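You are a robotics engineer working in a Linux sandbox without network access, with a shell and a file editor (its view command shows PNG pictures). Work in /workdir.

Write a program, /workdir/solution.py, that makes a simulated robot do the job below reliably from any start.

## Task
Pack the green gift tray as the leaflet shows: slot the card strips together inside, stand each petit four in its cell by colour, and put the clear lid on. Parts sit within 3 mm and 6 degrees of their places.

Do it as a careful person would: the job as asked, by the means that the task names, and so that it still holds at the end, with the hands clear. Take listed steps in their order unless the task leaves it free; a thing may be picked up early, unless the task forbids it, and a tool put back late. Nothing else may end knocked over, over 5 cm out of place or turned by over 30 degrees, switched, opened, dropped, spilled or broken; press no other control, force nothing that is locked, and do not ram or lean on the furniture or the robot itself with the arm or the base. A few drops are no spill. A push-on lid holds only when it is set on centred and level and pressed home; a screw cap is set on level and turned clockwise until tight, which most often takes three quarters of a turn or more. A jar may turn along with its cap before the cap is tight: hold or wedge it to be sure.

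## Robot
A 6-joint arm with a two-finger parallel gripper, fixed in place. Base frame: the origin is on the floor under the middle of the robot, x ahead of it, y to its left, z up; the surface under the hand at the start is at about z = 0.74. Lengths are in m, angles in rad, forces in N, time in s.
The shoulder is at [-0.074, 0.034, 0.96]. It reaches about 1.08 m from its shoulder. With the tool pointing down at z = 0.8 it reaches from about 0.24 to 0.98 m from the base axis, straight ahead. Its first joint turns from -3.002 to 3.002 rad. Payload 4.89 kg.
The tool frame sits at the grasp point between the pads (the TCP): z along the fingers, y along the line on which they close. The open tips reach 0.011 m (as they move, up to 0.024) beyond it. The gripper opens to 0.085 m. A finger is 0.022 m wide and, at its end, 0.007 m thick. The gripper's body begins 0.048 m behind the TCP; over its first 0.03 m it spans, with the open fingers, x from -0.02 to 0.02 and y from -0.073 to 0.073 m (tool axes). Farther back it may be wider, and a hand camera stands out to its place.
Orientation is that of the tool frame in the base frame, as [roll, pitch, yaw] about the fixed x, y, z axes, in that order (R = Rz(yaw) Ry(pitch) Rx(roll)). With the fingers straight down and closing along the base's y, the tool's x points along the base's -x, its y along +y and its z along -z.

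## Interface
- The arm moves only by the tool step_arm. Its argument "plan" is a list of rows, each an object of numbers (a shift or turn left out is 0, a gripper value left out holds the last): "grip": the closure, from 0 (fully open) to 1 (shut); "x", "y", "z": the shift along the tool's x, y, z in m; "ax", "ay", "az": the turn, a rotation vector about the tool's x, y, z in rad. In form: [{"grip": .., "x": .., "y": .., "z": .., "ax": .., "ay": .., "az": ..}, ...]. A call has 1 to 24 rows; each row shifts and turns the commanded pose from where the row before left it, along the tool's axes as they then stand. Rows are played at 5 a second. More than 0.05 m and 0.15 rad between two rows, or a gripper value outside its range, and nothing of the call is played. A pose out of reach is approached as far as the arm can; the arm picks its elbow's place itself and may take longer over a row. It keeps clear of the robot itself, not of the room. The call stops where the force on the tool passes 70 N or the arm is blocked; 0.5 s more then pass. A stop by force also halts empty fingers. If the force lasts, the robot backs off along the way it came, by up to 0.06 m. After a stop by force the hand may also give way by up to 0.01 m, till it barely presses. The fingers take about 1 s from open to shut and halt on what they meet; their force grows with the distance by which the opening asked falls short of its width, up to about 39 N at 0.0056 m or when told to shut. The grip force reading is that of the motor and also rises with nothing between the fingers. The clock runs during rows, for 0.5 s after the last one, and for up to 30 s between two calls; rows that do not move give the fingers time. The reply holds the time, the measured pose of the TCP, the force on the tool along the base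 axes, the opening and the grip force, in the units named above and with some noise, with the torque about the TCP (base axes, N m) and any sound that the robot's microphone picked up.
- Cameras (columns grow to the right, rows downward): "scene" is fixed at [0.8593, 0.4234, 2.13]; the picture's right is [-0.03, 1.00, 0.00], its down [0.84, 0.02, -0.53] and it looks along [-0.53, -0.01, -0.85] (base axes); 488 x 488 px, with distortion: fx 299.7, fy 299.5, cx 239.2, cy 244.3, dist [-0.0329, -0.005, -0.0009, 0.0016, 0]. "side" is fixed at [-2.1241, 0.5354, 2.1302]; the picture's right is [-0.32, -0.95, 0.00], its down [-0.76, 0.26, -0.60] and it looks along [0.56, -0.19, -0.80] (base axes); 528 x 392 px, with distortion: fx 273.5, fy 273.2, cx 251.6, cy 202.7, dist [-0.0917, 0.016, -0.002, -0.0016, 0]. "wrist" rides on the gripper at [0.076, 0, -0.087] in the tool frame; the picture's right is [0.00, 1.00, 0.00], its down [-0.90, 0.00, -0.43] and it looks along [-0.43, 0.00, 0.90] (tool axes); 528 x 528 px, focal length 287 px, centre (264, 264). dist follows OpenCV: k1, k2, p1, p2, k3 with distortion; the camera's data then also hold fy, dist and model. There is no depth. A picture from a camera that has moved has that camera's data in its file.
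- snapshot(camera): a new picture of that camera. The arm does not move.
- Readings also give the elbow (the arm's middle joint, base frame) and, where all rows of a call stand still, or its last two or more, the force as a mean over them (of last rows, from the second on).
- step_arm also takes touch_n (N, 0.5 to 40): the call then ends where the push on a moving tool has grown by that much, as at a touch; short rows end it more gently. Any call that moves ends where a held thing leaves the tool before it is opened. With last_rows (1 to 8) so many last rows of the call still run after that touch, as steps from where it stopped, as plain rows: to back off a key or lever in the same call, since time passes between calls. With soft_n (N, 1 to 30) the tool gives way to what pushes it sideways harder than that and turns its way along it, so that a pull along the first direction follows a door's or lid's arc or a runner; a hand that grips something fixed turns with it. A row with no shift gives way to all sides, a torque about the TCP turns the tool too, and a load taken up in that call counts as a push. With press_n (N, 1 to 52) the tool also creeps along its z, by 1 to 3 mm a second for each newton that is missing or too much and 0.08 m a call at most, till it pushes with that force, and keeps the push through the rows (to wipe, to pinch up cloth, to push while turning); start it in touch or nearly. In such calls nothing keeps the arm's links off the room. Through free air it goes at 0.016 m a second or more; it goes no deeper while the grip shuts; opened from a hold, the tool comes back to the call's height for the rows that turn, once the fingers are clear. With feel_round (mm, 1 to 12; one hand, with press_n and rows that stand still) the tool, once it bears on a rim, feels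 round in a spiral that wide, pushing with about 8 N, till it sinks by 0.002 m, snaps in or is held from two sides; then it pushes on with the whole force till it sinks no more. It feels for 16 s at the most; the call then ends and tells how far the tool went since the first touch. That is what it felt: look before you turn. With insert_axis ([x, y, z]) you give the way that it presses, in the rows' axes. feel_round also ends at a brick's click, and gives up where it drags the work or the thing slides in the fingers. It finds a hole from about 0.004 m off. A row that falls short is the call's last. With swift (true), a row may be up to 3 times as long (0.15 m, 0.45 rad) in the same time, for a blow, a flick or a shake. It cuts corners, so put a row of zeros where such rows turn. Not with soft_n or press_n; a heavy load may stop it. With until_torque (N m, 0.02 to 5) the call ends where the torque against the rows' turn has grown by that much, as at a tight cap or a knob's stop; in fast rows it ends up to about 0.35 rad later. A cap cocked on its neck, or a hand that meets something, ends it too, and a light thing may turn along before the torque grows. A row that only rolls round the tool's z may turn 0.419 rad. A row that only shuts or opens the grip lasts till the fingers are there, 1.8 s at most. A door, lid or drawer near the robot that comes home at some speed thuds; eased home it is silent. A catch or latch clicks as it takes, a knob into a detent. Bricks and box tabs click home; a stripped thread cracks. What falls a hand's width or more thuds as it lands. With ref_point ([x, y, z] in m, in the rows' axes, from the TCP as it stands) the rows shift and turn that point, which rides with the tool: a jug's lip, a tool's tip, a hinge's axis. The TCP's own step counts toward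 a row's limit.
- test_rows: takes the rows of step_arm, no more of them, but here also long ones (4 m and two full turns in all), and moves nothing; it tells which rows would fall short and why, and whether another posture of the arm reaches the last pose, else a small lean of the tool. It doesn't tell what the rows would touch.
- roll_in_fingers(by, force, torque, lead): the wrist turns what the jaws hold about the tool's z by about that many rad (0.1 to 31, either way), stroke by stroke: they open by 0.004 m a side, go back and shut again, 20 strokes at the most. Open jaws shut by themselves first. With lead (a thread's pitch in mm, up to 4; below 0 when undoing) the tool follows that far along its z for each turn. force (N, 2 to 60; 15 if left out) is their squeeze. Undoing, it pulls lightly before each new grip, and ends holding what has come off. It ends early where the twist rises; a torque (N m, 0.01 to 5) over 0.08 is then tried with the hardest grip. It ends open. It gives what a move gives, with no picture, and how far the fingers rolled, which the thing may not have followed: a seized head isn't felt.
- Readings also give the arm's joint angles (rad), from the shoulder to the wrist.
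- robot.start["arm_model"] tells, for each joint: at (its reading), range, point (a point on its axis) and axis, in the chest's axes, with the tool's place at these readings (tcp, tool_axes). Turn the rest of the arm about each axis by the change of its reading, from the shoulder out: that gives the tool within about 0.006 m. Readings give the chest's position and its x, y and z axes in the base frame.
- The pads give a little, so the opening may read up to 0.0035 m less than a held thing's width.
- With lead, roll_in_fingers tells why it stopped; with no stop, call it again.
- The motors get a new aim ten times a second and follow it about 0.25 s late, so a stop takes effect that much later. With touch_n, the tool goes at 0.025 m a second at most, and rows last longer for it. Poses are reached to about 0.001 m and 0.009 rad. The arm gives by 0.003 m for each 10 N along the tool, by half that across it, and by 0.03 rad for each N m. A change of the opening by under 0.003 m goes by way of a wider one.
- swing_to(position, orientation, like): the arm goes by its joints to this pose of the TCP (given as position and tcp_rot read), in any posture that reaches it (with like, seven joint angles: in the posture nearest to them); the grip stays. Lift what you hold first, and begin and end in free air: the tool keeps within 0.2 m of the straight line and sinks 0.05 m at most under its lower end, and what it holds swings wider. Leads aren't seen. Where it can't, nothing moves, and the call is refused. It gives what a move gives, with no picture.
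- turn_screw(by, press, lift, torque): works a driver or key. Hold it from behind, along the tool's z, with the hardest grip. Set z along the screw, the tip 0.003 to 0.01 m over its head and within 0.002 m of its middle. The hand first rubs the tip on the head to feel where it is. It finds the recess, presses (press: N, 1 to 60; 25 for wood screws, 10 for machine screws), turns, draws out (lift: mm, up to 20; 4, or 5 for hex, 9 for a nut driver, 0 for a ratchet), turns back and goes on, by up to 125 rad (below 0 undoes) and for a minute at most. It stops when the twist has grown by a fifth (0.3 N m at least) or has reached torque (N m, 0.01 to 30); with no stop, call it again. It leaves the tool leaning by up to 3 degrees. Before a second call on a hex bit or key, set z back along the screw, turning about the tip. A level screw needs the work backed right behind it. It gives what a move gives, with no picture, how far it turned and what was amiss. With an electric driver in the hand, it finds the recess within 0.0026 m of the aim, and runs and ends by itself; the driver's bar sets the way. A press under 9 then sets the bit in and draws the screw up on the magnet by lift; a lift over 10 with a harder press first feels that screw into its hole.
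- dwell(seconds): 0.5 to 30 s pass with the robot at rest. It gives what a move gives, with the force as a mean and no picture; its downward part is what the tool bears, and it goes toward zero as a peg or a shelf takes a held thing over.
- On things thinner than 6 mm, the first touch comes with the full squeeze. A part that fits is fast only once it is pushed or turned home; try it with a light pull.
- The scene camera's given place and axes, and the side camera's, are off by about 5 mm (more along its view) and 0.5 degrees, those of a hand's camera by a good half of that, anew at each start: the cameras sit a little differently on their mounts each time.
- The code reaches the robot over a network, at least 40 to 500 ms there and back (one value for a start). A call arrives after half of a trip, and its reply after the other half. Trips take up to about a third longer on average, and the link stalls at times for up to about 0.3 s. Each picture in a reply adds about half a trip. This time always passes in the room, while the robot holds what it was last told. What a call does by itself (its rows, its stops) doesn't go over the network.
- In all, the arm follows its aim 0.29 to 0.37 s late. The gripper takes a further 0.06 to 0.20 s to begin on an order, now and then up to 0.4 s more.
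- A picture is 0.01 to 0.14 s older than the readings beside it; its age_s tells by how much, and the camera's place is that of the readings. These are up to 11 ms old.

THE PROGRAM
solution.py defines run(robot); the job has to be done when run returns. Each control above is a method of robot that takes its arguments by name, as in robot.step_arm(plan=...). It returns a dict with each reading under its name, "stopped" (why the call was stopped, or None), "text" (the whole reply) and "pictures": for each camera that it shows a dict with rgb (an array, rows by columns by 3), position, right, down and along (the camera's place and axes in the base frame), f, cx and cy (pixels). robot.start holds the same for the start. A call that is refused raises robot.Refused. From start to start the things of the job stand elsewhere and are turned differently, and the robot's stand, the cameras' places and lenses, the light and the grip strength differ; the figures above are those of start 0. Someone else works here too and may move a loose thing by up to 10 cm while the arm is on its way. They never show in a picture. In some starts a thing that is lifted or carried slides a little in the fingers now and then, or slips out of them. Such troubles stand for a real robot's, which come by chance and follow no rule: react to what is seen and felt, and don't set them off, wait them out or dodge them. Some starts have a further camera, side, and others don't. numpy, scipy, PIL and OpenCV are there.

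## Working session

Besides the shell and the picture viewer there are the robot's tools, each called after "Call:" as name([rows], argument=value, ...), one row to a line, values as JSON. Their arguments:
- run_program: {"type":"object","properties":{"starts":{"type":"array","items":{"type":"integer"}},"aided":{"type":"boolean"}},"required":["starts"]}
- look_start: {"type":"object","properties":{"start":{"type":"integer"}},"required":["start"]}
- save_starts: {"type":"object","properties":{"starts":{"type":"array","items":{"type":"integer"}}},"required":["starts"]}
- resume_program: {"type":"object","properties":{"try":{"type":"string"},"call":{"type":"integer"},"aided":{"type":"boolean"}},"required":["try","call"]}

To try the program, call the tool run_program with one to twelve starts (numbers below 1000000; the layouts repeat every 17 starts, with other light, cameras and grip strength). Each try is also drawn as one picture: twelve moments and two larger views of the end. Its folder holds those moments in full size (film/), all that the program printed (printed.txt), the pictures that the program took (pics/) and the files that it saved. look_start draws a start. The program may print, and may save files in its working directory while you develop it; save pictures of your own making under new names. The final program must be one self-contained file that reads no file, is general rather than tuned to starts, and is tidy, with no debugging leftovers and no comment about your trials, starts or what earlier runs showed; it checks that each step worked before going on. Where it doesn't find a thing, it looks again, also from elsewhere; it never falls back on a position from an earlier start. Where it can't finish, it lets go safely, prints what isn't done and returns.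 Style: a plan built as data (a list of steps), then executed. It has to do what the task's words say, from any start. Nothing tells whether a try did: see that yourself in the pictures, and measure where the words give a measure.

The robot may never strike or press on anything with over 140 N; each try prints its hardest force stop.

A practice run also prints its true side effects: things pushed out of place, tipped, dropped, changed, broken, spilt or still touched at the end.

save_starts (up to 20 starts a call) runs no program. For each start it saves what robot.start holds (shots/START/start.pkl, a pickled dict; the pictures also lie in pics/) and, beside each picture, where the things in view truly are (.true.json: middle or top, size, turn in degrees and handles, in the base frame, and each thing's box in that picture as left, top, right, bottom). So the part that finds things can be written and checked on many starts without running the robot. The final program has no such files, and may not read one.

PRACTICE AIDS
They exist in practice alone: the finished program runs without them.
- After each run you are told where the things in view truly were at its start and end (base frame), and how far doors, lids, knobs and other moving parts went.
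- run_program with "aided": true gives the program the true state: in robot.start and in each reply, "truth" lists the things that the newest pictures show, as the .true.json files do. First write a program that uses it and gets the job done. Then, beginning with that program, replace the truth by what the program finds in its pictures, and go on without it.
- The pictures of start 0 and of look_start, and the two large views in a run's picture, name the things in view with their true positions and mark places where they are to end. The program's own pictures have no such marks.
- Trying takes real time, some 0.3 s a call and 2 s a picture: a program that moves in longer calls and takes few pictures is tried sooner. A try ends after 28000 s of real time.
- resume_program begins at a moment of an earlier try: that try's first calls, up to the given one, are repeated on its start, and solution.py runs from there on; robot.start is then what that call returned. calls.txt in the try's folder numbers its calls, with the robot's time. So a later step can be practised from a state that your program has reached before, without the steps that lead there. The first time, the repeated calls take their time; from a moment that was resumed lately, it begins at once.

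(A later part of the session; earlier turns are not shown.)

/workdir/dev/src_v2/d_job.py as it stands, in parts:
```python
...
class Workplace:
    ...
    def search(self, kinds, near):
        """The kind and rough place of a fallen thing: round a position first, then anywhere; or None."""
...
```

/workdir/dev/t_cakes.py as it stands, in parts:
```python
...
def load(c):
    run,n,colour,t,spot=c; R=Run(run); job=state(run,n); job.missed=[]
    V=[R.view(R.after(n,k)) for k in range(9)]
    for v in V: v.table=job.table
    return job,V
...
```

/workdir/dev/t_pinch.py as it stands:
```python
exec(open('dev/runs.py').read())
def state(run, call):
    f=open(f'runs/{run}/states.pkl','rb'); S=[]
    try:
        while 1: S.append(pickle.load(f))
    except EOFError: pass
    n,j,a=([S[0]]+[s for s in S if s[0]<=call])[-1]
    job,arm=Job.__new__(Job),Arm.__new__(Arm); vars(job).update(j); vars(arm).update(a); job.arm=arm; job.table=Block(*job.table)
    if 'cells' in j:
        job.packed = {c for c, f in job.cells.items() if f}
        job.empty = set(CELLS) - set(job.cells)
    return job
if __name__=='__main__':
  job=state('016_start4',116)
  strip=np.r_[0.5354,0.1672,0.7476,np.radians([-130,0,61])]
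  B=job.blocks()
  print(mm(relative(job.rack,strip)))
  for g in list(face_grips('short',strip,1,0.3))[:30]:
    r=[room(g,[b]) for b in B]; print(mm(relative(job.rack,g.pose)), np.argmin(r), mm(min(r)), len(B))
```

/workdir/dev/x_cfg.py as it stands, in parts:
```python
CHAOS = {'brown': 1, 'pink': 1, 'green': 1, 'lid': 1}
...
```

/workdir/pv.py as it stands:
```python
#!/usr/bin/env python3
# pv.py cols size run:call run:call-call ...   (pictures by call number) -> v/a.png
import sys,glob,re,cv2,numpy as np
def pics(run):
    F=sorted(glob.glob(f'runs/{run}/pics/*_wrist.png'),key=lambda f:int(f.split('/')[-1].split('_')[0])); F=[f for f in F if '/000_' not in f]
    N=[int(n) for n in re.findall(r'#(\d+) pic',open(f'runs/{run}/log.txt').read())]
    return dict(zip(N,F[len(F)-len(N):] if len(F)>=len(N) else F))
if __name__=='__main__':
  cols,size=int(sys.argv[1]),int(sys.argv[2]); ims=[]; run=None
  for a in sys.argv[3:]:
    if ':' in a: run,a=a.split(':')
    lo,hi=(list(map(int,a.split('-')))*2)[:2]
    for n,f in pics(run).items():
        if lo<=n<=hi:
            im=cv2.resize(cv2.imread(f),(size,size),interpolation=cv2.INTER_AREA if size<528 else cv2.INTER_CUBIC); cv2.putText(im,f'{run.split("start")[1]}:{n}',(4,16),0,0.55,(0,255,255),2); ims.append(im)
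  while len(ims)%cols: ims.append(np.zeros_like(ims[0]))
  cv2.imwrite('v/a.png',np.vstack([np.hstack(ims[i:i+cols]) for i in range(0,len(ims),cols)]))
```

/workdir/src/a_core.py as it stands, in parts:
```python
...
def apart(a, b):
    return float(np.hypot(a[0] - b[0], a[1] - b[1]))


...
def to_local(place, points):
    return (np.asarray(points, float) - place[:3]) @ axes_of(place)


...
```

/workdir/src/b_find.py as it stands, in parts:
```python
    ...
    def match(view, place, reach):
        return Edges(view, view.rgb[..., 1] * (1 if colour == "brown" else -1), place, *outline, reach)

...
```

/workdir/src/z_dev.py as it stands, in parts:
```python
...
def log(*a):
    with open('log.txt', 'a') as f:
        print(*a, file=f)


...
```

Call:
run_program(starts=[2,10,12], aided=true)

```text
start 2: the program ran to its end; ended at 471 s after 235 calls; force stops 6, the hardest at 105 N; side effects: none; picture: runs/043_start2/film.png
truly, at the start (base frame, m): green gift tray middle [0.544, 0.58, 0.752], turned -63.0 degrees; long card strip middle [0.752, 0.293, 0.759], turned 53.0 degrees; short card strip middle [0.61, 0.312, 0.759], turned 53.0 degrees; short card strip middle [0.642, 0.288, 0.759], turned 53.0 degrees; short card strip middle [0.674, 0.264, 0.759], turned 53.0 degrees; short card strip middle [0.694, 0.424, 0.759], turned 53.0 degrees; short card strip middle [0.726, 0.4, 0.759], turned 53.0 degrees; brown chocolate petit four middle [0.033, 0.747, 0.757], turned -119.0 degrees; pink raspberry petit four middle [0.136, 0.651, 0.757], turned -118.0 degrees; green pistachio petit four middle [0.237, 0.633, 0.761], turned -45.0 degrees; brown chocolate petit four middle [0.194, 0.76, 0.761], turned -45.0 degrees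; pink raspberry petit four middle [0.237, 0.718, 0.761], turned -45.0 degrees; green pistachio petit four middle [0.279, 0.675, 0.761], turned -45.0 degrees; green pistachio petit four middle [0.322, 0.718, 0.761], turned -45.0 degrees; pink raspberry petit four middle [0.279, 0.76, 0.761], turned -45.0 degrees; brown chocolate petit four middle [0.121, 0.946, 0.757], turned -17.0 degrees
truly, at the end (base frame, m): green gift tray middle [0.598, 0.234, 0.752], turned -3.0 degrees; long card strip middle [0.838, 0.293, 0.753], turned -19.0 degrees; short card strip middle [0.706, 0.333, 0.741], turned -45.0 degrees; short card strip middle [0.55, 0.237, 0.757], turned 87.0 degrees; short card strip middle [0.805, 0.075, 0.759], turned 45.0 degrees; short card strip middle [0.847, 0.23, 0.759], turned 45.0 degrees; short card strip middle [0.874, 0.202, 0.759], turned 45.0 degrees; brown chocolate petit four middle [0.033, 0.747, 0.757], turned -119.0 degrees; pink raspberry petit four middle [0.136, 0.651, 0.757], turned -118.0 degrees; green pistachio petit four middle [0.237, 0.633, 0.761], turned -45.0 degrees; brown chocolate petit four middle [0.194, 0.76, 0.761], turned -45.0 degrees; pink raspberry petit four middle [0.237, 0.718, 0.761], turned -45.0 degrees; green pistachio petit four middle [0.279, 0.675, 0.761], turned -45.0 degrees; green pistachio petit four middle [0.322, 0.718, 0.761], turned -45.0 degrees; pink raspberry petit four middle [0.279, 0.76, 0.761], turned -45.0 degrees; brown chocolate petit four middle [0.121, 0.946, 0.757], turned -17.0 degrees
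Not done: slot in the short strip at 0 mm; slot in the short strip at 48 mm; slot in the short strip at 96 mm;
tries {'slot in the short strip at 0 mm': 5, 'slot in the short strip at 48 mm': 5, 'slot in the short strip at 96 mm': 5}

start 10: the program ran to its end; ended at 1584 s after 709 calls; force stops 0; side effects: none; picture: runs/043_start10/film.png
truly, at the start (base frame, m): green gift tray middle [0.335, 0.556, 0.752], turned -55.0 degrees; long card strip middle [0.522, 0.251, 0.759], turned 40.0 degrees; short card strip middle [0.388, 0.302, 0.759], turned 40.0 degrees; short card strip middle [0.414, 0.271, 0.759], turned 40.0 degrees; short card strip middle [0.44, 0.24, 0.759], turned 40.0 degrees; short card strip middle [0.496, 0.392, 0.759], turned 40.0 degrees; short card strip middle [0.521, 0.361, 0.759], turned 40.0 degrees; brown chocolate petit four middle [-0.025, 0.682, 0.761], turned -45.0 degrees; pink raspberry petit four middle [0.004, 0.552, 0.757], turned 7.0 degrees; green pistachio petit four middle [0.054, 0.524, 0.757], turned -128.0 degrees; brown chocolate petit four middle [0.018, 0.725, 0.761], turned -45.0 degrees; pink raspberry petit four middle [0.06, 0.682, 0.761], turned -45.0 degrees; green pistachio petit four middle [0.103, 0.64, 0.761], turned -45.0 degrees; green pistachio petit four middle [0.145, 0.682, 0.761], turned -45.0 degrees; pink raspberry petit four middle [0.103, 0.725, 0.761], turned -45.0 degrees; brown chocolate petit four middle [-0.032, 0.963, 0.757], turned -146.0 degrees
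truly, at the end (base frame, m): green gift tray middle [0.343, 0.559, 0.752], turned -55.0 degrees; long card strip middle [0.343, 0.558, 0.757], turned -55.0 degrees; short card strip middle [0.288, 0.637, 0.757], turned 35.0 degrees; short card strip middle [0.316, 0.598, 0.757], turned 38.0 degrees; short card strip middle [0.343, 0.559, 0.757], turned 35.0 degrees; short card strip middle [0.371, 0.519, 0.757], turned 50.0 degrees; short card strip middle [0.399, 0.48, 0.757], turned 35.0 degrees; brown chocolate petit four middle [0.348, 0.595, 0.761], turned 169.0 degrees; pink raspberry petit four middle [0.51, 0.311, 0.771], turned 44.0 degrees; green pistachio petit four middle [0.377, 0.553, 0.761], turned 116.0 degrees; brown chocolate petit four middle [0.254, 0.643, 0.761], turned -100.0 degrees; pink raspberry petit four middle [0.404, 0.514, 0.761], turned -100.0 degrees; green pistachio petit four middle [0.393, 0.447, 0.761], turned -30.0 degrees; green pistachio petit four middle [0.145, 0.682, 0.761], turned -45.0 degrees; pink raspberry petit four middle [0.366, 0.486, 0.761], turned -126.0 degrees; brown chocolate petit four middle [-0.032, 0.963, 0.757], turned -146.0 degrees
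Not done: slot in the short strip at 48 mm; stand a brown petit four at (-24, 24) mm; stand a brown petit four
tries {'slot in the short strip at 48 mm': 5, 'stand a brown petit four at (-24, 24) mm': 2, 'stand a brown petit four at (120, 24) mm': 2, 'stand a brown petit four at (-120, -24) ': 2, 'stand a brown petit four at (24, -24) mm': 2, 'stand a pink petit four at (-72, 24) mm': 2}

start 12: the program ran to its end; ended at 3220 s after 1270 calls; force stops 0; side effects: none; picture: runs/043_start12/film.png
truly, at the start (base frame, m): green gift tray middle [0.343, 0.482, 0.752], turned -42.0 degrees; long card strip middle [0.559, 0.211, 0.759], turned 47.0 degrees; short card strip middle [0.419, 0.245, 0.759], turned 47.0 degrees; short card strip middle [0.449, 0.218, 0.759], turned 47.0 degrees; short card strip middle [0.515, 0.348, 0.759], turned 47.0 degrees; short card strip middle [0.544, 0.32, 0.759], turned 47.0 degrees; brown chocolate petit four middle [-0.056, 0.714, 0.757], turned -77.0 degrees; pink raspberry petit four middle [0.012, 0.528, 0.757], turned 87.0 degrees; green pistachio petit four middle [0.073, 0.556, 0.761], turned 125.0 degrees; brown chocolate petit four middle [0.053, 0.689, 0.761], turned -45.0 degrees; pink raspberry petit four middle [0.095, 0.647, 0.761], turned -45.0 degrees; green pistachio petit four middle [0.138, 0.605, 0.761], turned -45.0 degrees; green pistachio petit four middle [0.18, 0.647, 0.761], turned -45.0 degrees; pink raspberry petit four middle [0.138, 0.689, 0.761], turned -45.0 degrees; brown chocolate petit four middle [0.089, 0.876, 0.757], turned 58.0 degrees; green pistachio petit four middle [0.223, 0.689, 0.761], turned -45.0 degrees
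truly, at the end (base frame, m): green gift tray middle [0.356, 0.487, 0.752], turned -42.0 degrees; long card strip middle [0.356, 0.488, 0.757], turned -42.0 degrees; short card strip middle [0.285, 0.551, 0.757], turned 48.0 degrees; short card strip middle [0.32, 0.519, 0.757], turned 48.0 degrees; short card strip middle [0.356, 0.488, 0.757], turned 34.0 degrees; short card strip middle [0.392, 0.455, 0.757], turned 48.0 degrees; short card strip middle [0.427, 0.423, 0.757], turned 48.0 degrees; brown chocolate petit four middle [0.253, 0.55, 0.761], turned 3.0 degrees; pink raspberry petit four middle [0.32, 0.553, 0.761], turned 35.0 degrees; green pistachio petit four middle [0.284, 0.586, 0.761], turned 93.0 degrees; brown chocolate petit four middle [0.355, 0.522, 0.761], turned 1.0 degrees; pink raspberry petit four middle [0.395, 0.42, 0.761], turned 144.0 degrees; green pistachio petit four middle [0.39, 0.489, 0.761], turned -81.0 degrees; green pistachio petit four middle [0.322, 0.485, 0.761], turned -87.0 degrees; pink raspberry petit four middle [0.286, 0.519, 0.761], turned -86.0 degrees; brown chocolate petit four middle [0.462, 0.425, 0.761], turned 18.0 degrees
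Not done: stand a brown petit four at (24, -24) mm; put the lid on
tries {'slot in the short strip at -96 mm': 5, 'slot in the short strip at 0 mm': 3, 'slot in the short strip at 48 mm': 2, 'slot in the short strip at 96 mm': 2, 'stand a brown petit four at (-24, 24) mm': 2, 'stand a brown petit four at (120, 24) mm': 2, 'stand a brown petit four at (-120, -24) ': 5, 'stand a brown petit four at (24, -24) mm': 5, 'stand a pink petit four at (72, 24) mm': 3, 'stand a pink petit four at (72, -24) mm': 2, 'stand a green petit four at (-120, 24) m': 3, 'stand a green petit four at (120, -24) m': 2}
```

```bash
cd /workdir; cat > tr.sh <<'EOF'
#!/bin/bash
# troubles and fits of a run, compact
for r in "$@"; do echo "== $r"; awk '/^  #[0-9]+ /{split($1,a,"#"); n=a[2]} /^CHAOS/{printf "\n%s drop %s:", n, $3} /^TROUBLE/{ if ($0 ~ /left the tool/) printf " [slip %s]", n; else printf " [%s %s]", n, substr($0,9,45)} /^CRASH/{printf " CRASH %s", n} /^fit [13]/{gsub(/[\[\],]/,""); printf " f%s%s(z%d,u%s,%.2f)", $2, substr($3,1,1), $6, $13, $14} /^take/{printf " T"} /^lower/{printf " L"}  /^==== slot/{if (n>170) printf " S"} END{print "\nend", n}' runs/$r/log.txt; done
EOF
chmod +x tr.sh; ./tr.sh 043_start2 043_start10 043_start12
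```

```text
== 043_start2
 T T T [129 stopped in row 9: the force on the tool passe] [132 stopped in row 10: the arm was blocked; the c] [147 stopped in row 9: the force on the tool passe] [150 stopped in row 10: the arm was blocked; the c] [165 stopped in row 9: the force on the tool passe] [168 stopped in row 10: the arm was blocked (forea] [184 stopped in row 2: the force on the tool passe] S [188 stopped in row 10: the arm was blocked (forea] S [191 stopped in row 10: the arm was blocked (forea] S [194 stopped in row 10: the arm was blocked; the c] S [209 stopped in row 9: the force on the tool passe] S [212 stopped in row 10: the arm was blocked; the c] S [227 stopped in row 10: the force on the tool pass] S [231 stopped in row 10: the arm was blocked; the c] S [234 stopped in row 10: the arm was blocked; the c]
end 235
== 043_start10
 T T T T T T T
162 drop brown: [slip 165] f3b(z758,u0.99,0.03) f3b(z759,u1.0,0.05) T [198 the fingers met something on the way down] T [211 the fingers did not get the brown one] T [slip 224] f3c(z760,u1.0,0.00) f1g(z754,u0.85,0.03) f3b(z760,u1.0,0.06) T f3b(z770,u1.0,0.12) T L T L T
328 drop pink: [slip 330] f3p(z780,u1.0,0.14) f3p(z779,u1.0,0.15) T f3p(z769,u1.0,0.16) T L T
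405 drop green: [slip 407] f3p(z758,u1.0,0.08) f3p(z759,u1.0,0.12) T f3p(z769,u1.0,0.16) T L T
485 drop green: [slip 487] f3g(z759,u0.12,0.07) f3g(z760,u0.03,0.10) T f3g(z769,u-0.01,0.12) T f3g(z769,u1.0,0.08) T L T
585 drop brown: [slip 587] f3b(z759,u0.99,0.02) f1b(z755,u-0.86,0.01) [618 what has fallen is nowhere to be seen] T L T
648 drop brown: [slip 650] f3b(z759,u0.98,0.03) f3b(z760,u0.99,0.04) T [684 the fingers met something on the way down] S S S S
end 709
== 043_start12
 T T T T T T T
156 drop brown: [slip 158] f3b(z758,u-0.13,0.10) f3b(z759,u-0.04,0.11) T [slip 195] f3b(z758,u-0.09,0.12) f3b(z758,u-0.11,0.11) T [slip 233] f3b(z758,u-0.09,0.12) f3b(z758,u-0.13,0.11) T [slip 272] f3b(z756,u0.0,0.12) f3b(z757,u-0.0,0.11) T [308 the fingers met something on the way down] S T L T L T
366 drop pink: [slip 368] T
385 drop pink: [slip 387] f3b(z756,u-0.32,0.08) f3b(z759,u-0.0,0.10) T f3b(z768,u-0.01,0.16) T f3b(z769,u1.0,0.13) S T L T
489 drop pink: [slip 491] f3c(z760,u1.0,0.00) f1p(z754,u0.03,0.08) f3p(z759,u-0.01,0.09) T f3p(z769,u-0.01,0.13) T f3p(z768,u1.0,0.15) T L T L T L T
633 drop green: [slip 636] f3g(z770,u0.74,0.08) f3g(z764,u0.52,0.06) T f3g(z767,u1.0,0.05) T L T L f3g(z760,u0.56,0.07) f3g(z759,u0.51,0.05) T [752 the fingers met something on the way down] f3g(z760,u0.02,0.05) f3g(z765,u0.54,0.06) [780 there is no room to grip the petit four] T
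792 drop pink: [slip 794] f3p(z758,u0.0,0.09) f3p(z760,u-0.01,0.10) T f3p(z767,u-0.03,0.13) T f3p(z769,u1.0,0.14) S T L f3b(z758,u1.0,0.04) f3b(z760,u1.0,0.05) T [916 the fingers met something on the way down] T L f3b(z758,u0.99,0.03) f3b(z760,u1.0,0.04) T
970 drop brown: [slip 973] f3c(z760,u1.0,0.00) f1g(z754,u-0.0,0.13) f3g(z761,u0.52,0.05) T [1014 the fingers met something on the way down] T L f3g(z763,u0.51,0.08) f3g(z754,u0.92,0.06) T [1063 the fingers met something on the way down] T [1076 the fingers did not get the brown one] f3p(z775,u0.22,0.01) f1b(z780,u0.93,0.03) f3b(z760,u1.0,0.04) T
1120 drop brown: [slip 1122] f3b(z762,u-0.69,0.07) f3b(z764,u-0.85,0.09) T f3b(z771,u-0.91,0.13) T f3b(z771,u-0.99,0.14) T f3b(z768,u-0.01,0.16) T f3b(z769,u1.0,0.13) S S T L T
1266 drop brown: [slip 1268]
end 1270
```

```bash
cd /workdir && awk '/^  #68 /,/^  #133 /' runs/043_start2/log.txt | grep -v "pic$" | grep -v "^fit_\|^  feel" | cut -c1-190 | tail -62
```

```text
tray [-0.3, -0.0, 1.3]
  #83 t163.6 n4  [547.7, 634.9, 814.8] [3.138, -0.089, -2.693] F [-0.1, -0.1, -0.5] T [0.04, 0.01, 0.01] w 0.0021 34.4 mean force: [-0.39, -0.14, -0.49]
  #84 t166.5 n11 {'touch_n': 5} [548.9, 634.5, 794.3] [3.138, -0.089, -2.693] F [-0.2, 0.2, 0.9] T [-0.01, 0.0, -0.03] w 0.0021 34.8 
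  #85 t167.9 n3 {'touch_n': 5} [552.3, 636.0, 794.0] [3.138, -0.089, -2.693] F [-0.1, 0.0, -0.1] T [0.02, 0.02, 0.02] w 0.0021 33.9 
  #86 t169.7 n5 {'touch_n': 5} [550.4, 634.7, 792.4] [3.14, 0.0, -2.693] F [-0.3, -0.1, 1.0] T [-0.05, 0.12, -0.01] w 0.0021 34.7 
  #87 t171.2 n10 {'touch_n': 5} [550.4, 634.7, 792.1] [3.14, 0.002, -2.693] F [-0.1, 0.8, 0.6] T [-0.02, 0.05, 0.03] w 0.0021 34.6 stopped in row 4: the force on the tool changed by as much 
short_of 13.7
  #88 t176.8 n24  [824.0, 273.1, 797.4] [-3.138, 0.004, -2.217] F [-2.9, -0.1, 7.3] T [0.05, 0.07, -0.01] w 0.0021 34.4 mean force: [-1.59, -0.81, 5.23] heard: thud
  #89 t178.1 n17 {'touch_n': 6} [824.3, 273.0, 797.4] [-3.14, 0.002, -2.218] F [0.0, 0.1, 0.4] T [0.01, 0.04, -0.01] w 0.0021 34.4 stopped in row 3: the force on the tool changed by as much 
set_down 23.0
  #90 t179.5 n3  [825.2, 272.9, 797.3] [-3.14, 0.002, -2.218] F [-0.4, 0.4, -0.7] T [0.02, -0.04, -0.03] w 0.0064 0.0 mean force: [-0.23, -0.05, -0.06]
  #91 t181.8 n8  [825.8, 273.1, 777.5] [-3.14, 0.005, -2.217] F [-1.9, -0.4, 5.5] T [0.04, -0.01, 0.03] w 0.0064 0.0 mean force: [-1.38, -0.76, 6.62]
  #92 t183.6 n3  [825.7, 273.2, 777.4] [-3.14, 0.009, -2.216] F [-1.2, 0.7, 6.7] T [0.06, 0.05, 0.02] w 0.002 34.5 mean force: [-1.88, 1.43, 6.52]
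  #93 t188.8 n22  [547.6, 634.0, 854.5] [-3.14, 0.005, -2.688] F [1.0, 0.9, -0.2] T [0.03, 0.0, 0.05] w 0.002 34.2 mean force: [-0.07, 0.54, 0.09]
tray None
  #95 t191.5 n8  [542.5, 578.2, 999.9] [-3.14, 0.005, -2.688] F [0.6, 0.0, -0.8] T [0.02, 0.02, -0.05] w 0.002 34.7 mean force: [-0.29, -0.29, 0.14]
  #97 t196.0 n16  [103.2, 498.8, 1178.8] [-3.138, 0.098, -1.656] F [0.4, 0.3, 0.2] T [-0.01, 0.0, 0.01] w 0.002 34.9 mean force: [-0.64, -0.18, -0.22]
  #99 t199.0 n10  [381.8, 385.0, 1178.9] [-3.14, 0.103, -2.267] F [0.1, 0.9, 0.3] T [0.0, 0.01, 0.0] w 0.002 34.9 mean force: [0.96, -0.34, 0.02]
  #101 t201.8 n9  [534.1, 155.8, 1177.8] [-3.138, 0.099, -2.831] F [0.0, -1.3, 0.9] T [0.01, 0.01, 0.01] w 0.002 34.7 mean force: [0.38, -0.73, -0.01]
survey [598.0, 234.0, 740.0, -52.4, 0.0, 0.0] [834.0, 142.0, 740.0, 802.9, 0.0, 0.0] [395.0, 461.0, 783.4, -890.1, 0.0, 0.0] [('brown', [33.0, 745.0]), ('pink', [236.0, 719.0]), ('pink', [13
  #103 t211.1 n14  [550.4, 265.2, 858.1] [-3.136, 0.009, -1.625] F [-0.3, -0.5, 0.3] T [-0.02, -0.02, 0.02] w 0.002 34.5 mean force: [0.16, 0.14, -0.52]
tray [0.2, -1.5, 7.7]
  #105 t212.9 n4  [552.7, 275.4, 817.4] [-3.14, -0.087, -1.616] F [0.2, -0.3, 0.6] T [-0.01, 0.02, 0.02] w 0.002 34.1 mean force: [0.11, 0.25, -0.54]
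  #106 t215.9 n11 {'touch_n': 5} [552.0, 277.1, 796.7] [-3.14, -0.094, -1.616] F [0.1, 1.2, 3.2] T [-0.21, 0.05, 0.01] w 0.002 34.5 
  #107 t217.3 n3 {'touch_n': 5} [552.9, 280.0, 796.4] [-3.141, -0.087, -1.616] F [-1.2, -0.3, -0.7] T [-0.01, 0.0, 0.02] w 0.002 34.5 
  #108 t219.1 n5 {'touch_n': 5} [551.9, 276.9, 795.6] [-3.14, 0.014, -1.616] F [0.4, -0.9, 0.4] T [0.02, 0.02, 0.0] w 0.002 33.9 
  #109 t221.1 n10 {'touch_n': 5} [552.1, 276.7, 787.9] [-3.14, 0.014, -1.616] F [0.5, 0.7, 2.2] T [0.02, 0.01, 0.04] w 0.002 34.8 stopped in row 7: the force on the tool changed by as much a
short_of 6.5
  #110 t223.1 n3  [551.4, 277.3, 788.2] [-3.14, 0.014, -1.616] F [-0.2, -0.3, 0.6] T [0.02, 0.02, -0.03] w 0.0119 0.1 mean force: [0.0, -0.21, 0.4]
  #111 t225.2 n7  [551.5, 277.0, 827.6] [-3.14, 0.014, -1.616] F [-0.6, -0.2, -0.4] T [-0.04, 0.03, -0.03] w 0.0119 0.0 mean force: [-0.26, -0.26, 0.35]
  #112 t226.8 n3  [551.5, 277.0, 827.6] [-3.14, 0.014, -1.616] F [0.1, 0.5, 0.0] T [0.01, -0.02, 0.01] w 0.0002 32.7 mean force: [0.12, 0.08, 0.08]
  #113 t229.0 n7  [549.6, 235.0, 809.6] [-3.138, 0.005, -1.616] F [0.8, 0.3, -0.1] T [0.01, -0.01, 0.0] w 0.0002 32.8 mean force: [-0.02, -0.09, 0.02]
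  #114 t232.1 n11 {'touch_n': 5} [550.7, 235.2, 793.8] [-3.138, 0.005, -1.616] F [0.1, -0.4, 1.2] T [0.01, 0.02, -0.01] w 0.0002 33.2 stopped in row 11: the force on the tool changed by as m
press_home -0.2
  #115 t234.5 n8  [596.6, 232.9, 929.0] [-3.138, 0.005, -1.616] F [-0.3, -0.7, 0.8] T [0.05, 0.03, 0.04] w 0.0002 32.8 mean force: [0.09, 0.11, 0.56]
tray [-0.4, 1.0, -6.6]
  cell 0 1 [] 0.74
inspect [2.2, 8.2] packed 0 other []
  line short [0.4, 1.3]
==== slot in the short strip at 0 mm
  #117 t237.6 n10  [847.7, 154.1, 1049.6] [-3.141, -0.002, -2.337] F [0.1, -0.6, -0.8] T [0.0, -0.01, -0.03] w 0.0002 32.9 mean force: [0.03, 0.07, 0.53]
rack [838.8, 140.7, 785.9] ss
  #119 t240.3 n3  [847.6, 154.3, 1049.7] [-3.141, -0.002, -2.337] F [-0.2, -0.1, -0.3] T [0.01, 0.0, 0.0] w 0.04 0.0 mean force: [0.03, -0.01, 0.12]
  #120 t244.9 n19  [394.1, 463.5, 999.5] [3.142, 0.002, -2.199] F [-0.2, 0.0, 0.4] T [0.01, -0.01, 0.0] w 0.04 0.1 mean force: [-0.25, 0.21, -0.1]
  #122 t249.5 n17  [432.6, 414.1, 960.5] [3.139, -0.003, 2.246] F [0.3, 0.7, 0.0] T [-0.03, 0.02, 0.04] w 0.04 0.0 mean force: [0.05, -0.09, -0.01]
  #124 t251.5 n5  [388.8, 468.5, 880.9] [3.141, -0.003, 2.248] F [0.1, -0.2, -0.4] T [0.01, -0.01, 0.01] w 0.04 0.1 mean force: [-0.27, 0.62, -0.49]
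lid [395.0, 461.0, 783.4, -890.1, 0.0, 0.0] [393.1, 460.4, 783.4, -896.7, -0.0, -0.0]
  #126 t256.8 n21  [595.9, 234.1, 931.2] [3.14, 0.005, -1.625] F [0.4, -0.2, -0.2] T [0.0, 0.0, 0.0] w 0.04 0.0 mean force: [0.12, -0.32, -0.1]
tray [0.1, 0.3, 0.8]
  #128 t259.0 n3  [595.9, 234.2, 931.2] [3.14, 0.005, -1.626] F [-0.3, 0.4, 0.5] T [0.0, -0.02, 0.01] w 0.0852 0.1 mean force: [-0.03, -0.02, -0.05]
  #129 t261.4 n10  [825.9, 141.8, 947.7] [-3.135, -0.011, -0.946] F [0.7, 0.3, 0.0] T [0.01, 0.04, -0.04] w 0.0852 0.0 stops so far: 1, the hardest at 70 N stopped in row 9: the force on the
TROUBLE stopped in row 9: the force on the tool passed its limit at 70 N (the readings are from after the stop); the commanded pose is now the measured one
==== tidy
  #130 t264.0 n9  [597.5, 233.7, 932.4] [3.131, 0.004, -1.623] F [0.0, 0.5, -0.1] T [0.0, 0.02, -0.01] w 0.0852 0.1 mean force: [-0.69, -0.28, -0.45] stops so far: 1, the hardest at 70 N
tray [-0.1, 0.1, -0.7]
  cell 0 1 [] 0.65
inspect [2.2, 8.2, 0.9] packed 0 other []
==== slot in the short strip at 48 mm
  #132 t267.8 n10  [841.1, 165.4, 1050.5] [3.13, 0.0, -2.344] F [0.1, 0.4, -0.3] T [0.0, -0.02, 0.02] w 0.0852 0.1 mean force: [0.09, -0.1, 1.78] the forearm leant on something, up to 80 N h
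TROUBLE stopped in row 10: the arm was blocked; the commanded pose is now the measured one
==== tidy
  #133 t270.6 n10  [597.6, 233.0, 929.9] [3.142, 0.0, -1.625] F [-0.1, -0.3, -0.1] T [0.02, 0.0, 0.0] w 0.0852 0.1 mean force: [-0.44, 0.03, -0.22] hardest press of base, trunk or arm so far
```

View /workdir/runs/043_start2/film.png

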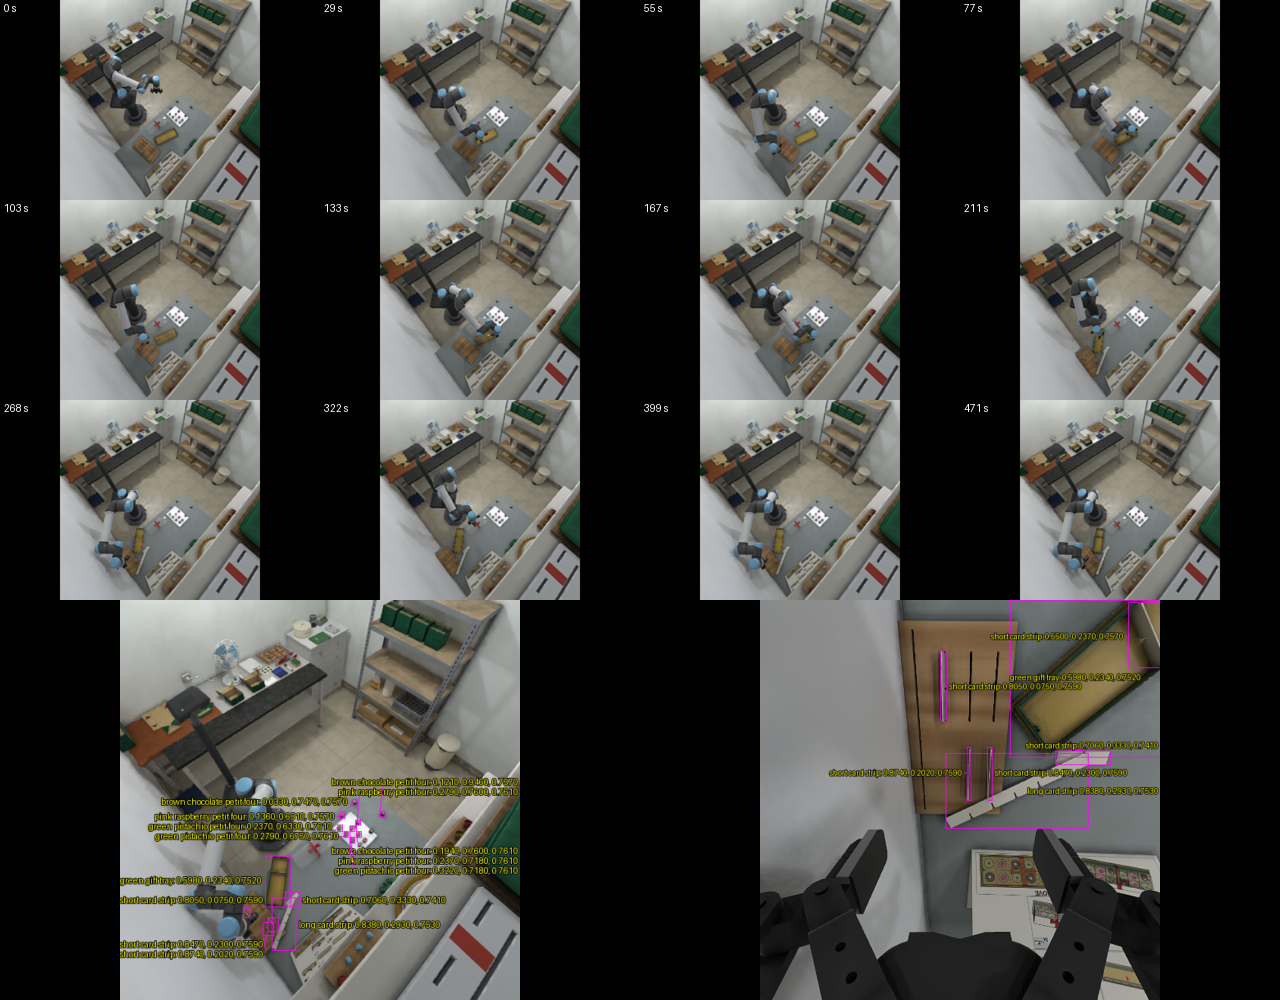

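```bash
cd /workdir && awk '/^  #38 /,/^  #83 /' runs/043_start2/log.txt | grep -v "^fit_tray\|^fit_rack\|^  feel" | cut -c1-150; ./pv.py 3 528 043_start2:66-96
```

```text
  #38 t75.6 n11 {'touch_n': 5} [518.5, 630.9, 800.7] [3.137, -0.035, 2.03] F [-0.3, 0.6, -0.4] T [-0.02, 0.01, 0.0] w 0.002 35.8 
  #39 t77.0 n3 {'touch_n': 5} [520.6, 626.1, 800.9] [3.137, -0.035, 2.03] F [-0.7, 0.9, -0.3] T [0.01, 0.02, 0.0] w 0.002 34.9 
  #40 t78.6 n4 {'touch_n': 5} [519.6, 627.3, 794.9] [3.138, -0.005, 2.031] F [-0.4, 0.1, -1.4] T [-0.04, 0.04, 0.0] w 0.002 35.1 
  #41 t81.3 n10 {'touch_n': 5} [519.8, 626.1, 778.3] [3.138, -0.001, 2.032] F [0.2, -0.1, 2.4] T [-0.03, -0.04, 0.01] w 0.002 34.8 
short_of -3.0
  #42 t82.9 n3  [519.5, 626.3, 777.3] [3.138, -0.001, 2.032] F [-0.4, 0.1, -0.1] T [0.03, -0.02, -0.03] w 0.0119 0.0 mean force: [0.18, -0.21, 0.53]
  #43 t85.1 n7  [520.3, 625.9, 815.9] [3.138, -0.001, 2.032] F [0.4, -0.3, -0.3] T [-0.01, 0.0, 0.01] w 0.0119 0.0 mean force: [-0.06, 0.0, -0.08]
  #44 t86.9 n3  [520.3, 625.9, 815.8] [3.138, -0.001, 2.032] F [0.0, 0.0, 0.5] T [-0.02, 0.03, 0.0] w 0.0002 32.7 mean force: [-0.11, 0.08, 0.14]
  #45 t89.3 n8  [543.7, 580.2, 810.0] [3.138, -0.001, 2.032] F [1.1, 0.0, -0.7] T [0.01, 0.02, 0.02] w 0.0002 32.5 mean force: [-0.11, -0.06, 0.18]
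  #46 t92.5 n11 {'touch_n': 5} [544.0, 579.9, 793.9] [3.138, -0.001, 2.032] F [-0.8, 0.1, 0.2] T [0.0, -0.03, 0.03] w 0.0002 32.8 stopped in row 11: t
press_home -0.1
  #47 t96.9 n18  [543.7, 579.8, 930.1] [3.137, 0.002, -2.682] F [0.1, 0.0, -0.1] T [-0.01, -0.01, 0.0] w 0.0002 32.5 mean force: [0.0, 0.1, -0.25]
  #48 pic
tray [-0.0, -1.7, -3.3]
inspect [] packed 0 other []
  line long [-0.4, -2.3]
==== slot in the short strip at -96 mm
  #49 t100.0 n10  [711.0, 347.2, 1050.4] [3.141, 0.002, -2.22] F [-0.8, -0.2, 0.0] T [0.0, 0.0, 0.03] w 0.0002 33.0 mean force: [0.09, -0.61, -0.04]
  #50 pic
rack [700.5, 332.0, 926.2] sssss
  #51 t102.8 n8  [624.8, 334.5, 860.8] [3.141, 0.002, -2.22] F [-1.1, -0.3, 0.1] T [-0.01, 0.02, -0.03] w 0.0002 33.1 mean force: [-0.4, 0.07, -0.12]
  #52 pic
fit_end 0.83 0.7
  #53 t104.8 n3  [624.6, 334.4, 860.1] [3.141, 0.002, -2.22] F [0.6, -0.4, -0.6] T [0.04, 0.0, -0.04] w 0.014 0.1 mean force: [-0.16, -0.16, 0.03]
  #54 t106.4 n4  [626.0, 333.5, 807.3] [3.141, 0.002, -2.22] F [-0.3, 0.2, 0.1] T [-0.02, 0.03, -0.01] w 0.014 0.1 mean force: [0.2, 0.17, -0.29]
  #55 t108.8 n8 {'touch_n': 2.5} [627.0, 333.5, 780.9] [3.141, 0.002, -2.22] F [0.8, -0.8, 0.1] T [0.01, 0.03, -0.01] w 0.014 0.0 
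take short [626.5, 334.2, 780.5, 927.7, 0.0, 0.0] 0.014 left 0.0
  #56 t110.6 n3  [627.0, 333.5, 780.8] [3.141, 0.002, -2.22] F [-1.0, -0.4, 1.0] T [-0.02, 0.0, 0.02] w 0.0021 34.2 mean force: [0.01, -0.1, -0.2]
  #57 t112.8 n7  [626.9, 333.7, 800.4] [3.141, 0.002, -2.22] F [-0.2, -0.3, -0.4] T [0.01, 0.03, -0.01] w 0.0021 34.7 mean force: [0.0, 0.22, 0.25]
  #58 t117.4 n19  [523.7, 676.0, 857.3] [3.136, 0.003, -2.678] F [0.5, 0.0, 0.8] T [0.0, -0.02, 0.02] w 0.0021 34.8 mean force: [-0.5, 0.14, 0.25]
  #59 pic
tray [0.2, 0.1, -0.3]
fit_end 0.88 -0.3
  #60 t119.2 n4  [524.3, 676.7, 818.4] [3.14, -0.093, -2.677] F [0.0, 1.0, 0.4] T [-0.01, -0.04, -0.04] w 0.0021 34.3 mean force: [0.14, 0.06, -0.16]
  #61 t122.2 n11 {'touch_n': 5} [525.3, 676.8, 796.1] [3.14, -0.093, -2.677] F [0.1, 0.2, 0.2] T [0.02, -0.01, 0.01] w 0.0021 34.4 
  #62 t123.5 n3 {'touch_n': 5} [528.7, 678.6, 796.2] [3.14, -0.093, -2.677] F [-0.7, -1.1, -0.5] T [-0.03, 0.01, 0.0] w 0.0021 34.5 
  #63 t125.3 n5 {'touch_n': 5} [527.1, 677.2, 794.0] [-3.14, 0.005, -2.679] F [-0.9, -0.4, 0.5] T [0.0, -0.02, -0.02] w 0.0021 34.7 
  #64 t127.9 n10 {'touch_n': 5} [526.2, 677.6, 783.8] [3.141, 0.0, -2.679] F [0.9, 0.8, 1.2] T [-0.03, 0.06, -0.02] w 0.0021 34.8 stopped in row 10: t
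short_of 5.0
  #65 t129.7 n3  [526.2, 677.6, 783.9] [3.141, 0.0, -2.679] F [-0.4, 0.5, 0.5] T [-0.01, 0.02, 0.0] w 0.012 0.1 mean force: [-0.09, 0.25, 0.12]
  #66 t131.9 n7  [526.0, 678.2, 823.2] [3.141, 0.0, -2.679] F [0.1, -0.2, -1.1] T [0.0, -0.02, 0.0] w 0.012 0.1 mean force: [0.13, -0.12, 0.24]
  #67 t133.5 n3  [526.0, 678.2, 823.1] [3.141, 0.0, -2.679] F [-0.5, -0.8, -0.3] T [0.04, -0.03, 0.0] w 0.0 33.6 mean force: [0.12, 0.11, -0.07]
  #68 t135.5 n6  [500.5, 665.2, 808.6] [3.141, 0.0, -2.679] F [0.0, -0.1, 0.7] T [-0.02, -0.03, 0.02] w 0.0 32.9 mean force: [-0.27, -0.07, -0.03]
  #69 t138.6 n11 {'touch_n': 5} [500.8, 664.8, 793.7] [3.141, 0.0, -2.679] F [0.2, -0.8, 1.1] T [-0.01, 0.02, 0.02] w 0.0 32.6 stopped in row 11: the 
press_home -0.3
  #70 t141.2 n9  [542.8, 578.7, 929.4] [3.141, 0.0, -2.679] F [-0.4, 0.2, 0.2] T [-0.01, -0.06, -0.03] w 0.0 32.9 mean force: [-0.05, -0.59, 0.33]
  #71 pic
tray [1.1, 0.7, -9.5]
inspect [2.2] packed 0 other []
  line short [0.4, 8.2]
==== slot in the short strip at -48 mm
  #72 t144.4 n10  [713.7, 347.9, 1050.2] [3.138, 0.002, -2.218] F [-0.2, 0.6, 0.8] T [0.02, -0.02, -0.01] w 0.0 33.1 mean force: [0.26, -0.39, 0.34]
  #73 pic
rack [700.7, 332.0, 926.5] ssss
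  #74 t147.4 n8  [657.6, 310.7, 859.9] [3.136, 0.002, -2.21] F [0.5, -0.6, 0.4] T [0.0, -0.01, -0.01] w 0.0 32.7 mean force: [-0.05, 0.15, -0.65]
  #75 pic
fit_end 0.85 -0.0
  #76 t149.4 n3  [657.6, 310.7, 859.8] [3.136, 0.002, -2.21] F [0.9, 0.5, -0.5] T [-0.01, -0.01, 0.01] w 0.0137 0.1 mean force: [-0.1, 0.07, 0.02]
  #77 t151.0 n4  [659.9, 309.8, 808.1] [3.136, 0.002, -2.208] F [-0.3, -0.2, 0.5] T [0.02, -0.01, -0.02] w 0.0137 0.0 mean force: [0.48, 0.24, -0.29]
  #78 t153.4 n8 {'touch_n': 2.5} [658.2, 310.0, 780.5] [3.136, 0.0, -2.208] F [0.2, -0.8, -0.6] T [-0.01, -0.01, -0.01] w 0.0137 0.0 
take short [658.5, 309.9, 780.5, 928.9, 0.0, 0.0] 0.014 left 0.0
  #79 t155.2 n3  [658.1, 310.0, 780.4] [3.136, 0.002, -2.209] F [0.8, -0.3, -0.4] T [0.0, -0.02, -0.01] w 0.0021 34.5 mean force: [0.06, 0.13, 0.07]
  #80 t157.3 n7  [658.1, 309.0, 800.0] [3.136, 0.002, -2.209] F [0.5, -0.5, -0.2] T [0.04, 0.0, -0.01] w 0.0021 34.4 mean force: [-0.15, -0.04, -0.07]
  #81 t161.7 n18  [549.7, 633.9, 852.6] [3.14, 0.003, -2.693] F [-1.1, 0.3, 0.0] T [-0.01, 0.01, 0.04] w 0.0021 34.1 mean force: [-0.02, 0.22, 0.35]
  #82 pic
tray [-0.3, -0.0, 1.3]
fit_end 0.89 -0.5
  #83 t163.6 n4  [547.7, 634.9, 814.8] [3.138, -0.089, -2.693] F [-0.1, -0.1, -0.5] T [0.04, 0.01, 0.01] w 0.0021 34.4 mean force: [-0.39, -0.14, -0.4
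```

View /workdir/v/a.png

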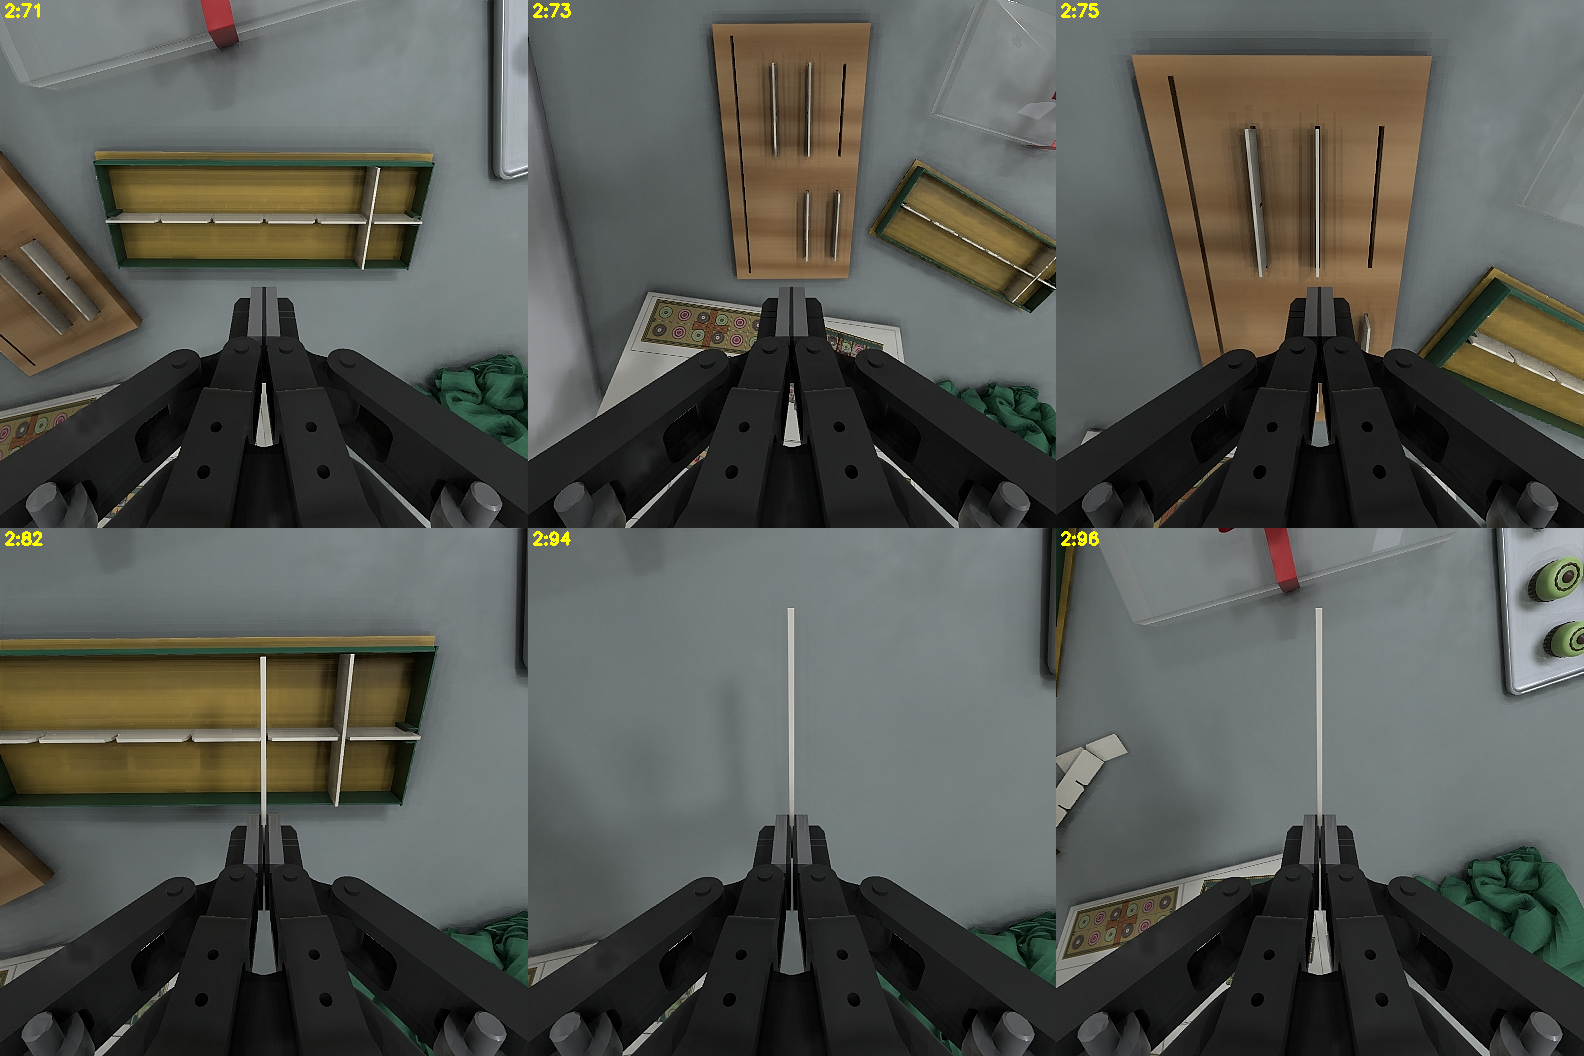

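```bash
cd /workdir && cat > dev/t_ins.py <<'EOF'
__name__='x'
exec(open('dev/t_pinch.py').read())
import sys
def states(run):
    f=open(f'runs/{run}/states.pkl','rb'); S=[]
    try:
        while 1: S.append(pickle.load(f))
    except EOFError: pass
    return S
for path in sorted(glob.glob('runs/%s*/states.pkl'%sys.argv[1])):
    run=path.split('/')[1]
    try: S=states(run)
    except Exception as e: continue
    L=open(f'runs/{run}/log.txt').read().split('\n'); n=0; out=[]; x=None; P=[]
    for l in L:
        m=re.match(r'  #(\d+) ',l)
        if m:
            n=int(m.group(1))
            k=re.search(r"touch_n': 5\} (\[[^\]]*\]) (\[[^\]]*\])",l)
            if k: P.append((np.array(eval(k.group(1)))/1e3,eval(k.group(2))))
        elif l.startswith('===='):
            k=re.match(r'==== slot in the short strip at (-?\d+)',l); x=k and int(k.group(1)); st=[s for s in S if s[0]<=n]
            tray=st[-1][1]['tray'].copy() if st and st[-1][1]['tray'] is not None else None
        elif l.startswith('tray [') and x is not None:
            tray[[0,1,3]]+=np.array(eval(l[5:]))/1e3; P=[]
        elif l.startswith('short_of') and x is not None and len(P)>=3:
            e=[to_local(tray,p[0])[0]*1e3-x for p in P]
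            out.append(f"{e[0]:+.1f}{e[-2]:+.1f}{e[-1]:+.1f}>{float(l[9:]):.0f}")
    if out: print(run,f"r{apart(tray,(0.06,0)):.2f}",' '.join(out[:6]))
EOF
python3 dev/t_ins.py 0[2-4] | tail -50
```

```text
023_start4 r0.66 +0.7+1.7+1.6>-3
024_start5 r0.67 +0.1-0.1-0.2>0
024_start8 r0.64 +0.9+0.1+0.8>-3
025_start11 r0.68 -1.6-1.8-0.8>0 -0.3-0.4-1.0>-0
025_start5 r0.68 -0.1-0.3+0.2>-0 -1.3-1.0-1.2>0 +0.2+0.3+0.7>-0 +0.1+0.4-0.2>-3 +0.3+0.8+1.0>0
025_start6 r0.67 +0.0-1.4-0.1>-0 +1.0+0.8+0.7>-0 +0.4+0.9+0.3>-0 -1.5-0.7-0.5>11 -0.5-1.3-0.9>0 +1.7+1.1+1.8>0
026_start7 r0.64 +1.9+2.6+2.0>0
028_start10 r0.63 -0.4+0.9+0.7>-0 +0.7+0.3+0.3>-0 -0.5+0.3-0.4>-0 +0.1+1.4+1.0>0 -0.1+1.0-0.4>0
028_start11 r0.68 +0.8-0.0-0.3>0
028_start7 r0.57 -0.0-0.5+0.2>-0 -0.3-0.6-0.3>0
028_start8 r0.64 +0.5+0.6-0.2>0 +1.7+0.9+0.7>0 -0.6+0.3-0.4>0 -0.0-0.4-0.2>0
034_start8 r0.65 -0.3-0.1+0.0>0
035_start11 r0.68 +2.4+2.6+3.3>13
035_start16 r0.68 -0.2-0.2-0.2>-3 +0.9+1.5+1.1>-0 -0.3+0.2+0.1>-0 +0.3+0.9+0.1>0 +216.9+216.5+216.9>2
035_start7 r0.58 -0.1+0.6+0.5>0 +0.7+0.3+0.1>-0 +0.5+0.3+0.8>0 +0.3-0.5+0.8>-0 +0.8-0.1+0.8>-0
036_start11 r0.69 +1.7+1.0+1.5>-0 -0.9-1.5-0.3>0 +1.1+0.7+0.6>-0 +2.1+2.4+2.6>-0 +1.5+2.4+1.5>-0
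036_start12 r0.57 +0.6+1.6+0.4>10 +1.7+0.7+0.6>-0 +0.3+0.1+0.1>0 +0.3+1.0+0.6>-0 +1.9+1.2+0.9>-0 +0.0-0.1-0.0>-0
038_start13 r0.65 +0.1+0.2+0.0>-0 -0.7+0.0-0.0>3 +0.7+0.9+0.9>0 -0.2-0.1-0.4>0 -1.4-1.1-1.0>-0
038_start14 r0.75 -0.1+0.8-0.1>-3 -1.7-0.4-1.4>-0 +0.4+0.1-0.0>-0 -0.5-0.0-0.0>-3 +0.7+0.1+0.2>-0
038_start16 r0.62 +0.2+0.5+0.4>0 +0.4+0.3+0.6>-0 -0.5-0.5-0.4>-0 +1.4+0.7+1.0>0 -0.6-0.3-0.2>-0
038_start7 r0.57 -0.7-0.2+0.2>-0 +0.2+0.0+0.0>-0 -0.0-0.2-0.1>-0 +0.1-0.1+0.1>-0 +1.3+1.0+1.1>0
039_start10 r0.63 -0.6+0.4-0.5>-0 -0.7+0.2-0.3>-0 -0.2+0.5+0.6>-0 -0.2-0.2-0.2>0 +0.4-0.1+0.3>-0
039_start12 r0.58 +0.4-0.7-0.3>0 -0.0+0.7-0.2>0 -0.4+0.2-0.4>0 -0.9-0.4+0.4>-0 -0.8+0.1-0.0>-0
039_start2 r0.76 +1.1+0.5+0.8>5 +0.4-0.2+0.6>6 +0.1+0.9+0.6>-3 -0.3+0.7+0.3>-0 +0.0-0.2+0.4>3
040_start10 r0.62 -0.1+0.3-0.0>-0 -0.6-0.2-0.2>-0 -0.1-0.3+0.4>0 -0.1-0.2-0.7>-0 +0.1-0.6-0.2>0
040_start15 r0.54 +0.5-0.1+1.1>6 +0.8-0.3+0.2>0 +0.4+0.7-0.1>0 +1.1+1.1-0.1>0 +0.0-0.4-0.4>0
040_start16 r0.61 +0.7+0.9+0.1>-0 +0.2+0.1+0.6>0 +0.2+0.6+0.3>0 +0.3+0.3-0.3>-0 -0.4-0.4+0.3>-0
040_start3 r0.56 -0.2+0.7+0.5>0 +0.8+0.1-0.4>0 +0.9+0.4+0.8>-0 +0.2+1.2+0.4>-0 +0.4+0.4-0.3>0
040_start7 r0.58 -0.2-0.1-0.3>0 -0.6-0.5-0.6>-0 -0.5+0.1-0.6>0 +0.4-0.1-0.1>-0 +0.0-0.5-0.1>-0
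040_start8 r0.65 +0.6-0.4-0.1>0 +0.3+0.5+0.2>-0 +0.4-0.0+0.1>-0 +0.1+0.8+0.5>-0 +0.6+0.2+0.3>-0
043_start10 r0.63 +0.7+0.3+0.4>-3 -1.0-0.4-0.1>-0 -0.2+0.4+0.2>-0 -0.4+0.8+0.1>-0 +0.4-0.7+0.8>0
043_start12 r0.57 +0.2-0.7-0.5>-3 -0.5+0.9-0.2>0 -0.3-0.5-0.3>0 +0.8+0.3-0.6>-0 -0.6-0.6-0.7>-0
043_start2 r0.59 -0.1+0.3-0.5>5 +0.3+0.8+0.8>14 +320.7+320.8+321.1>6
```

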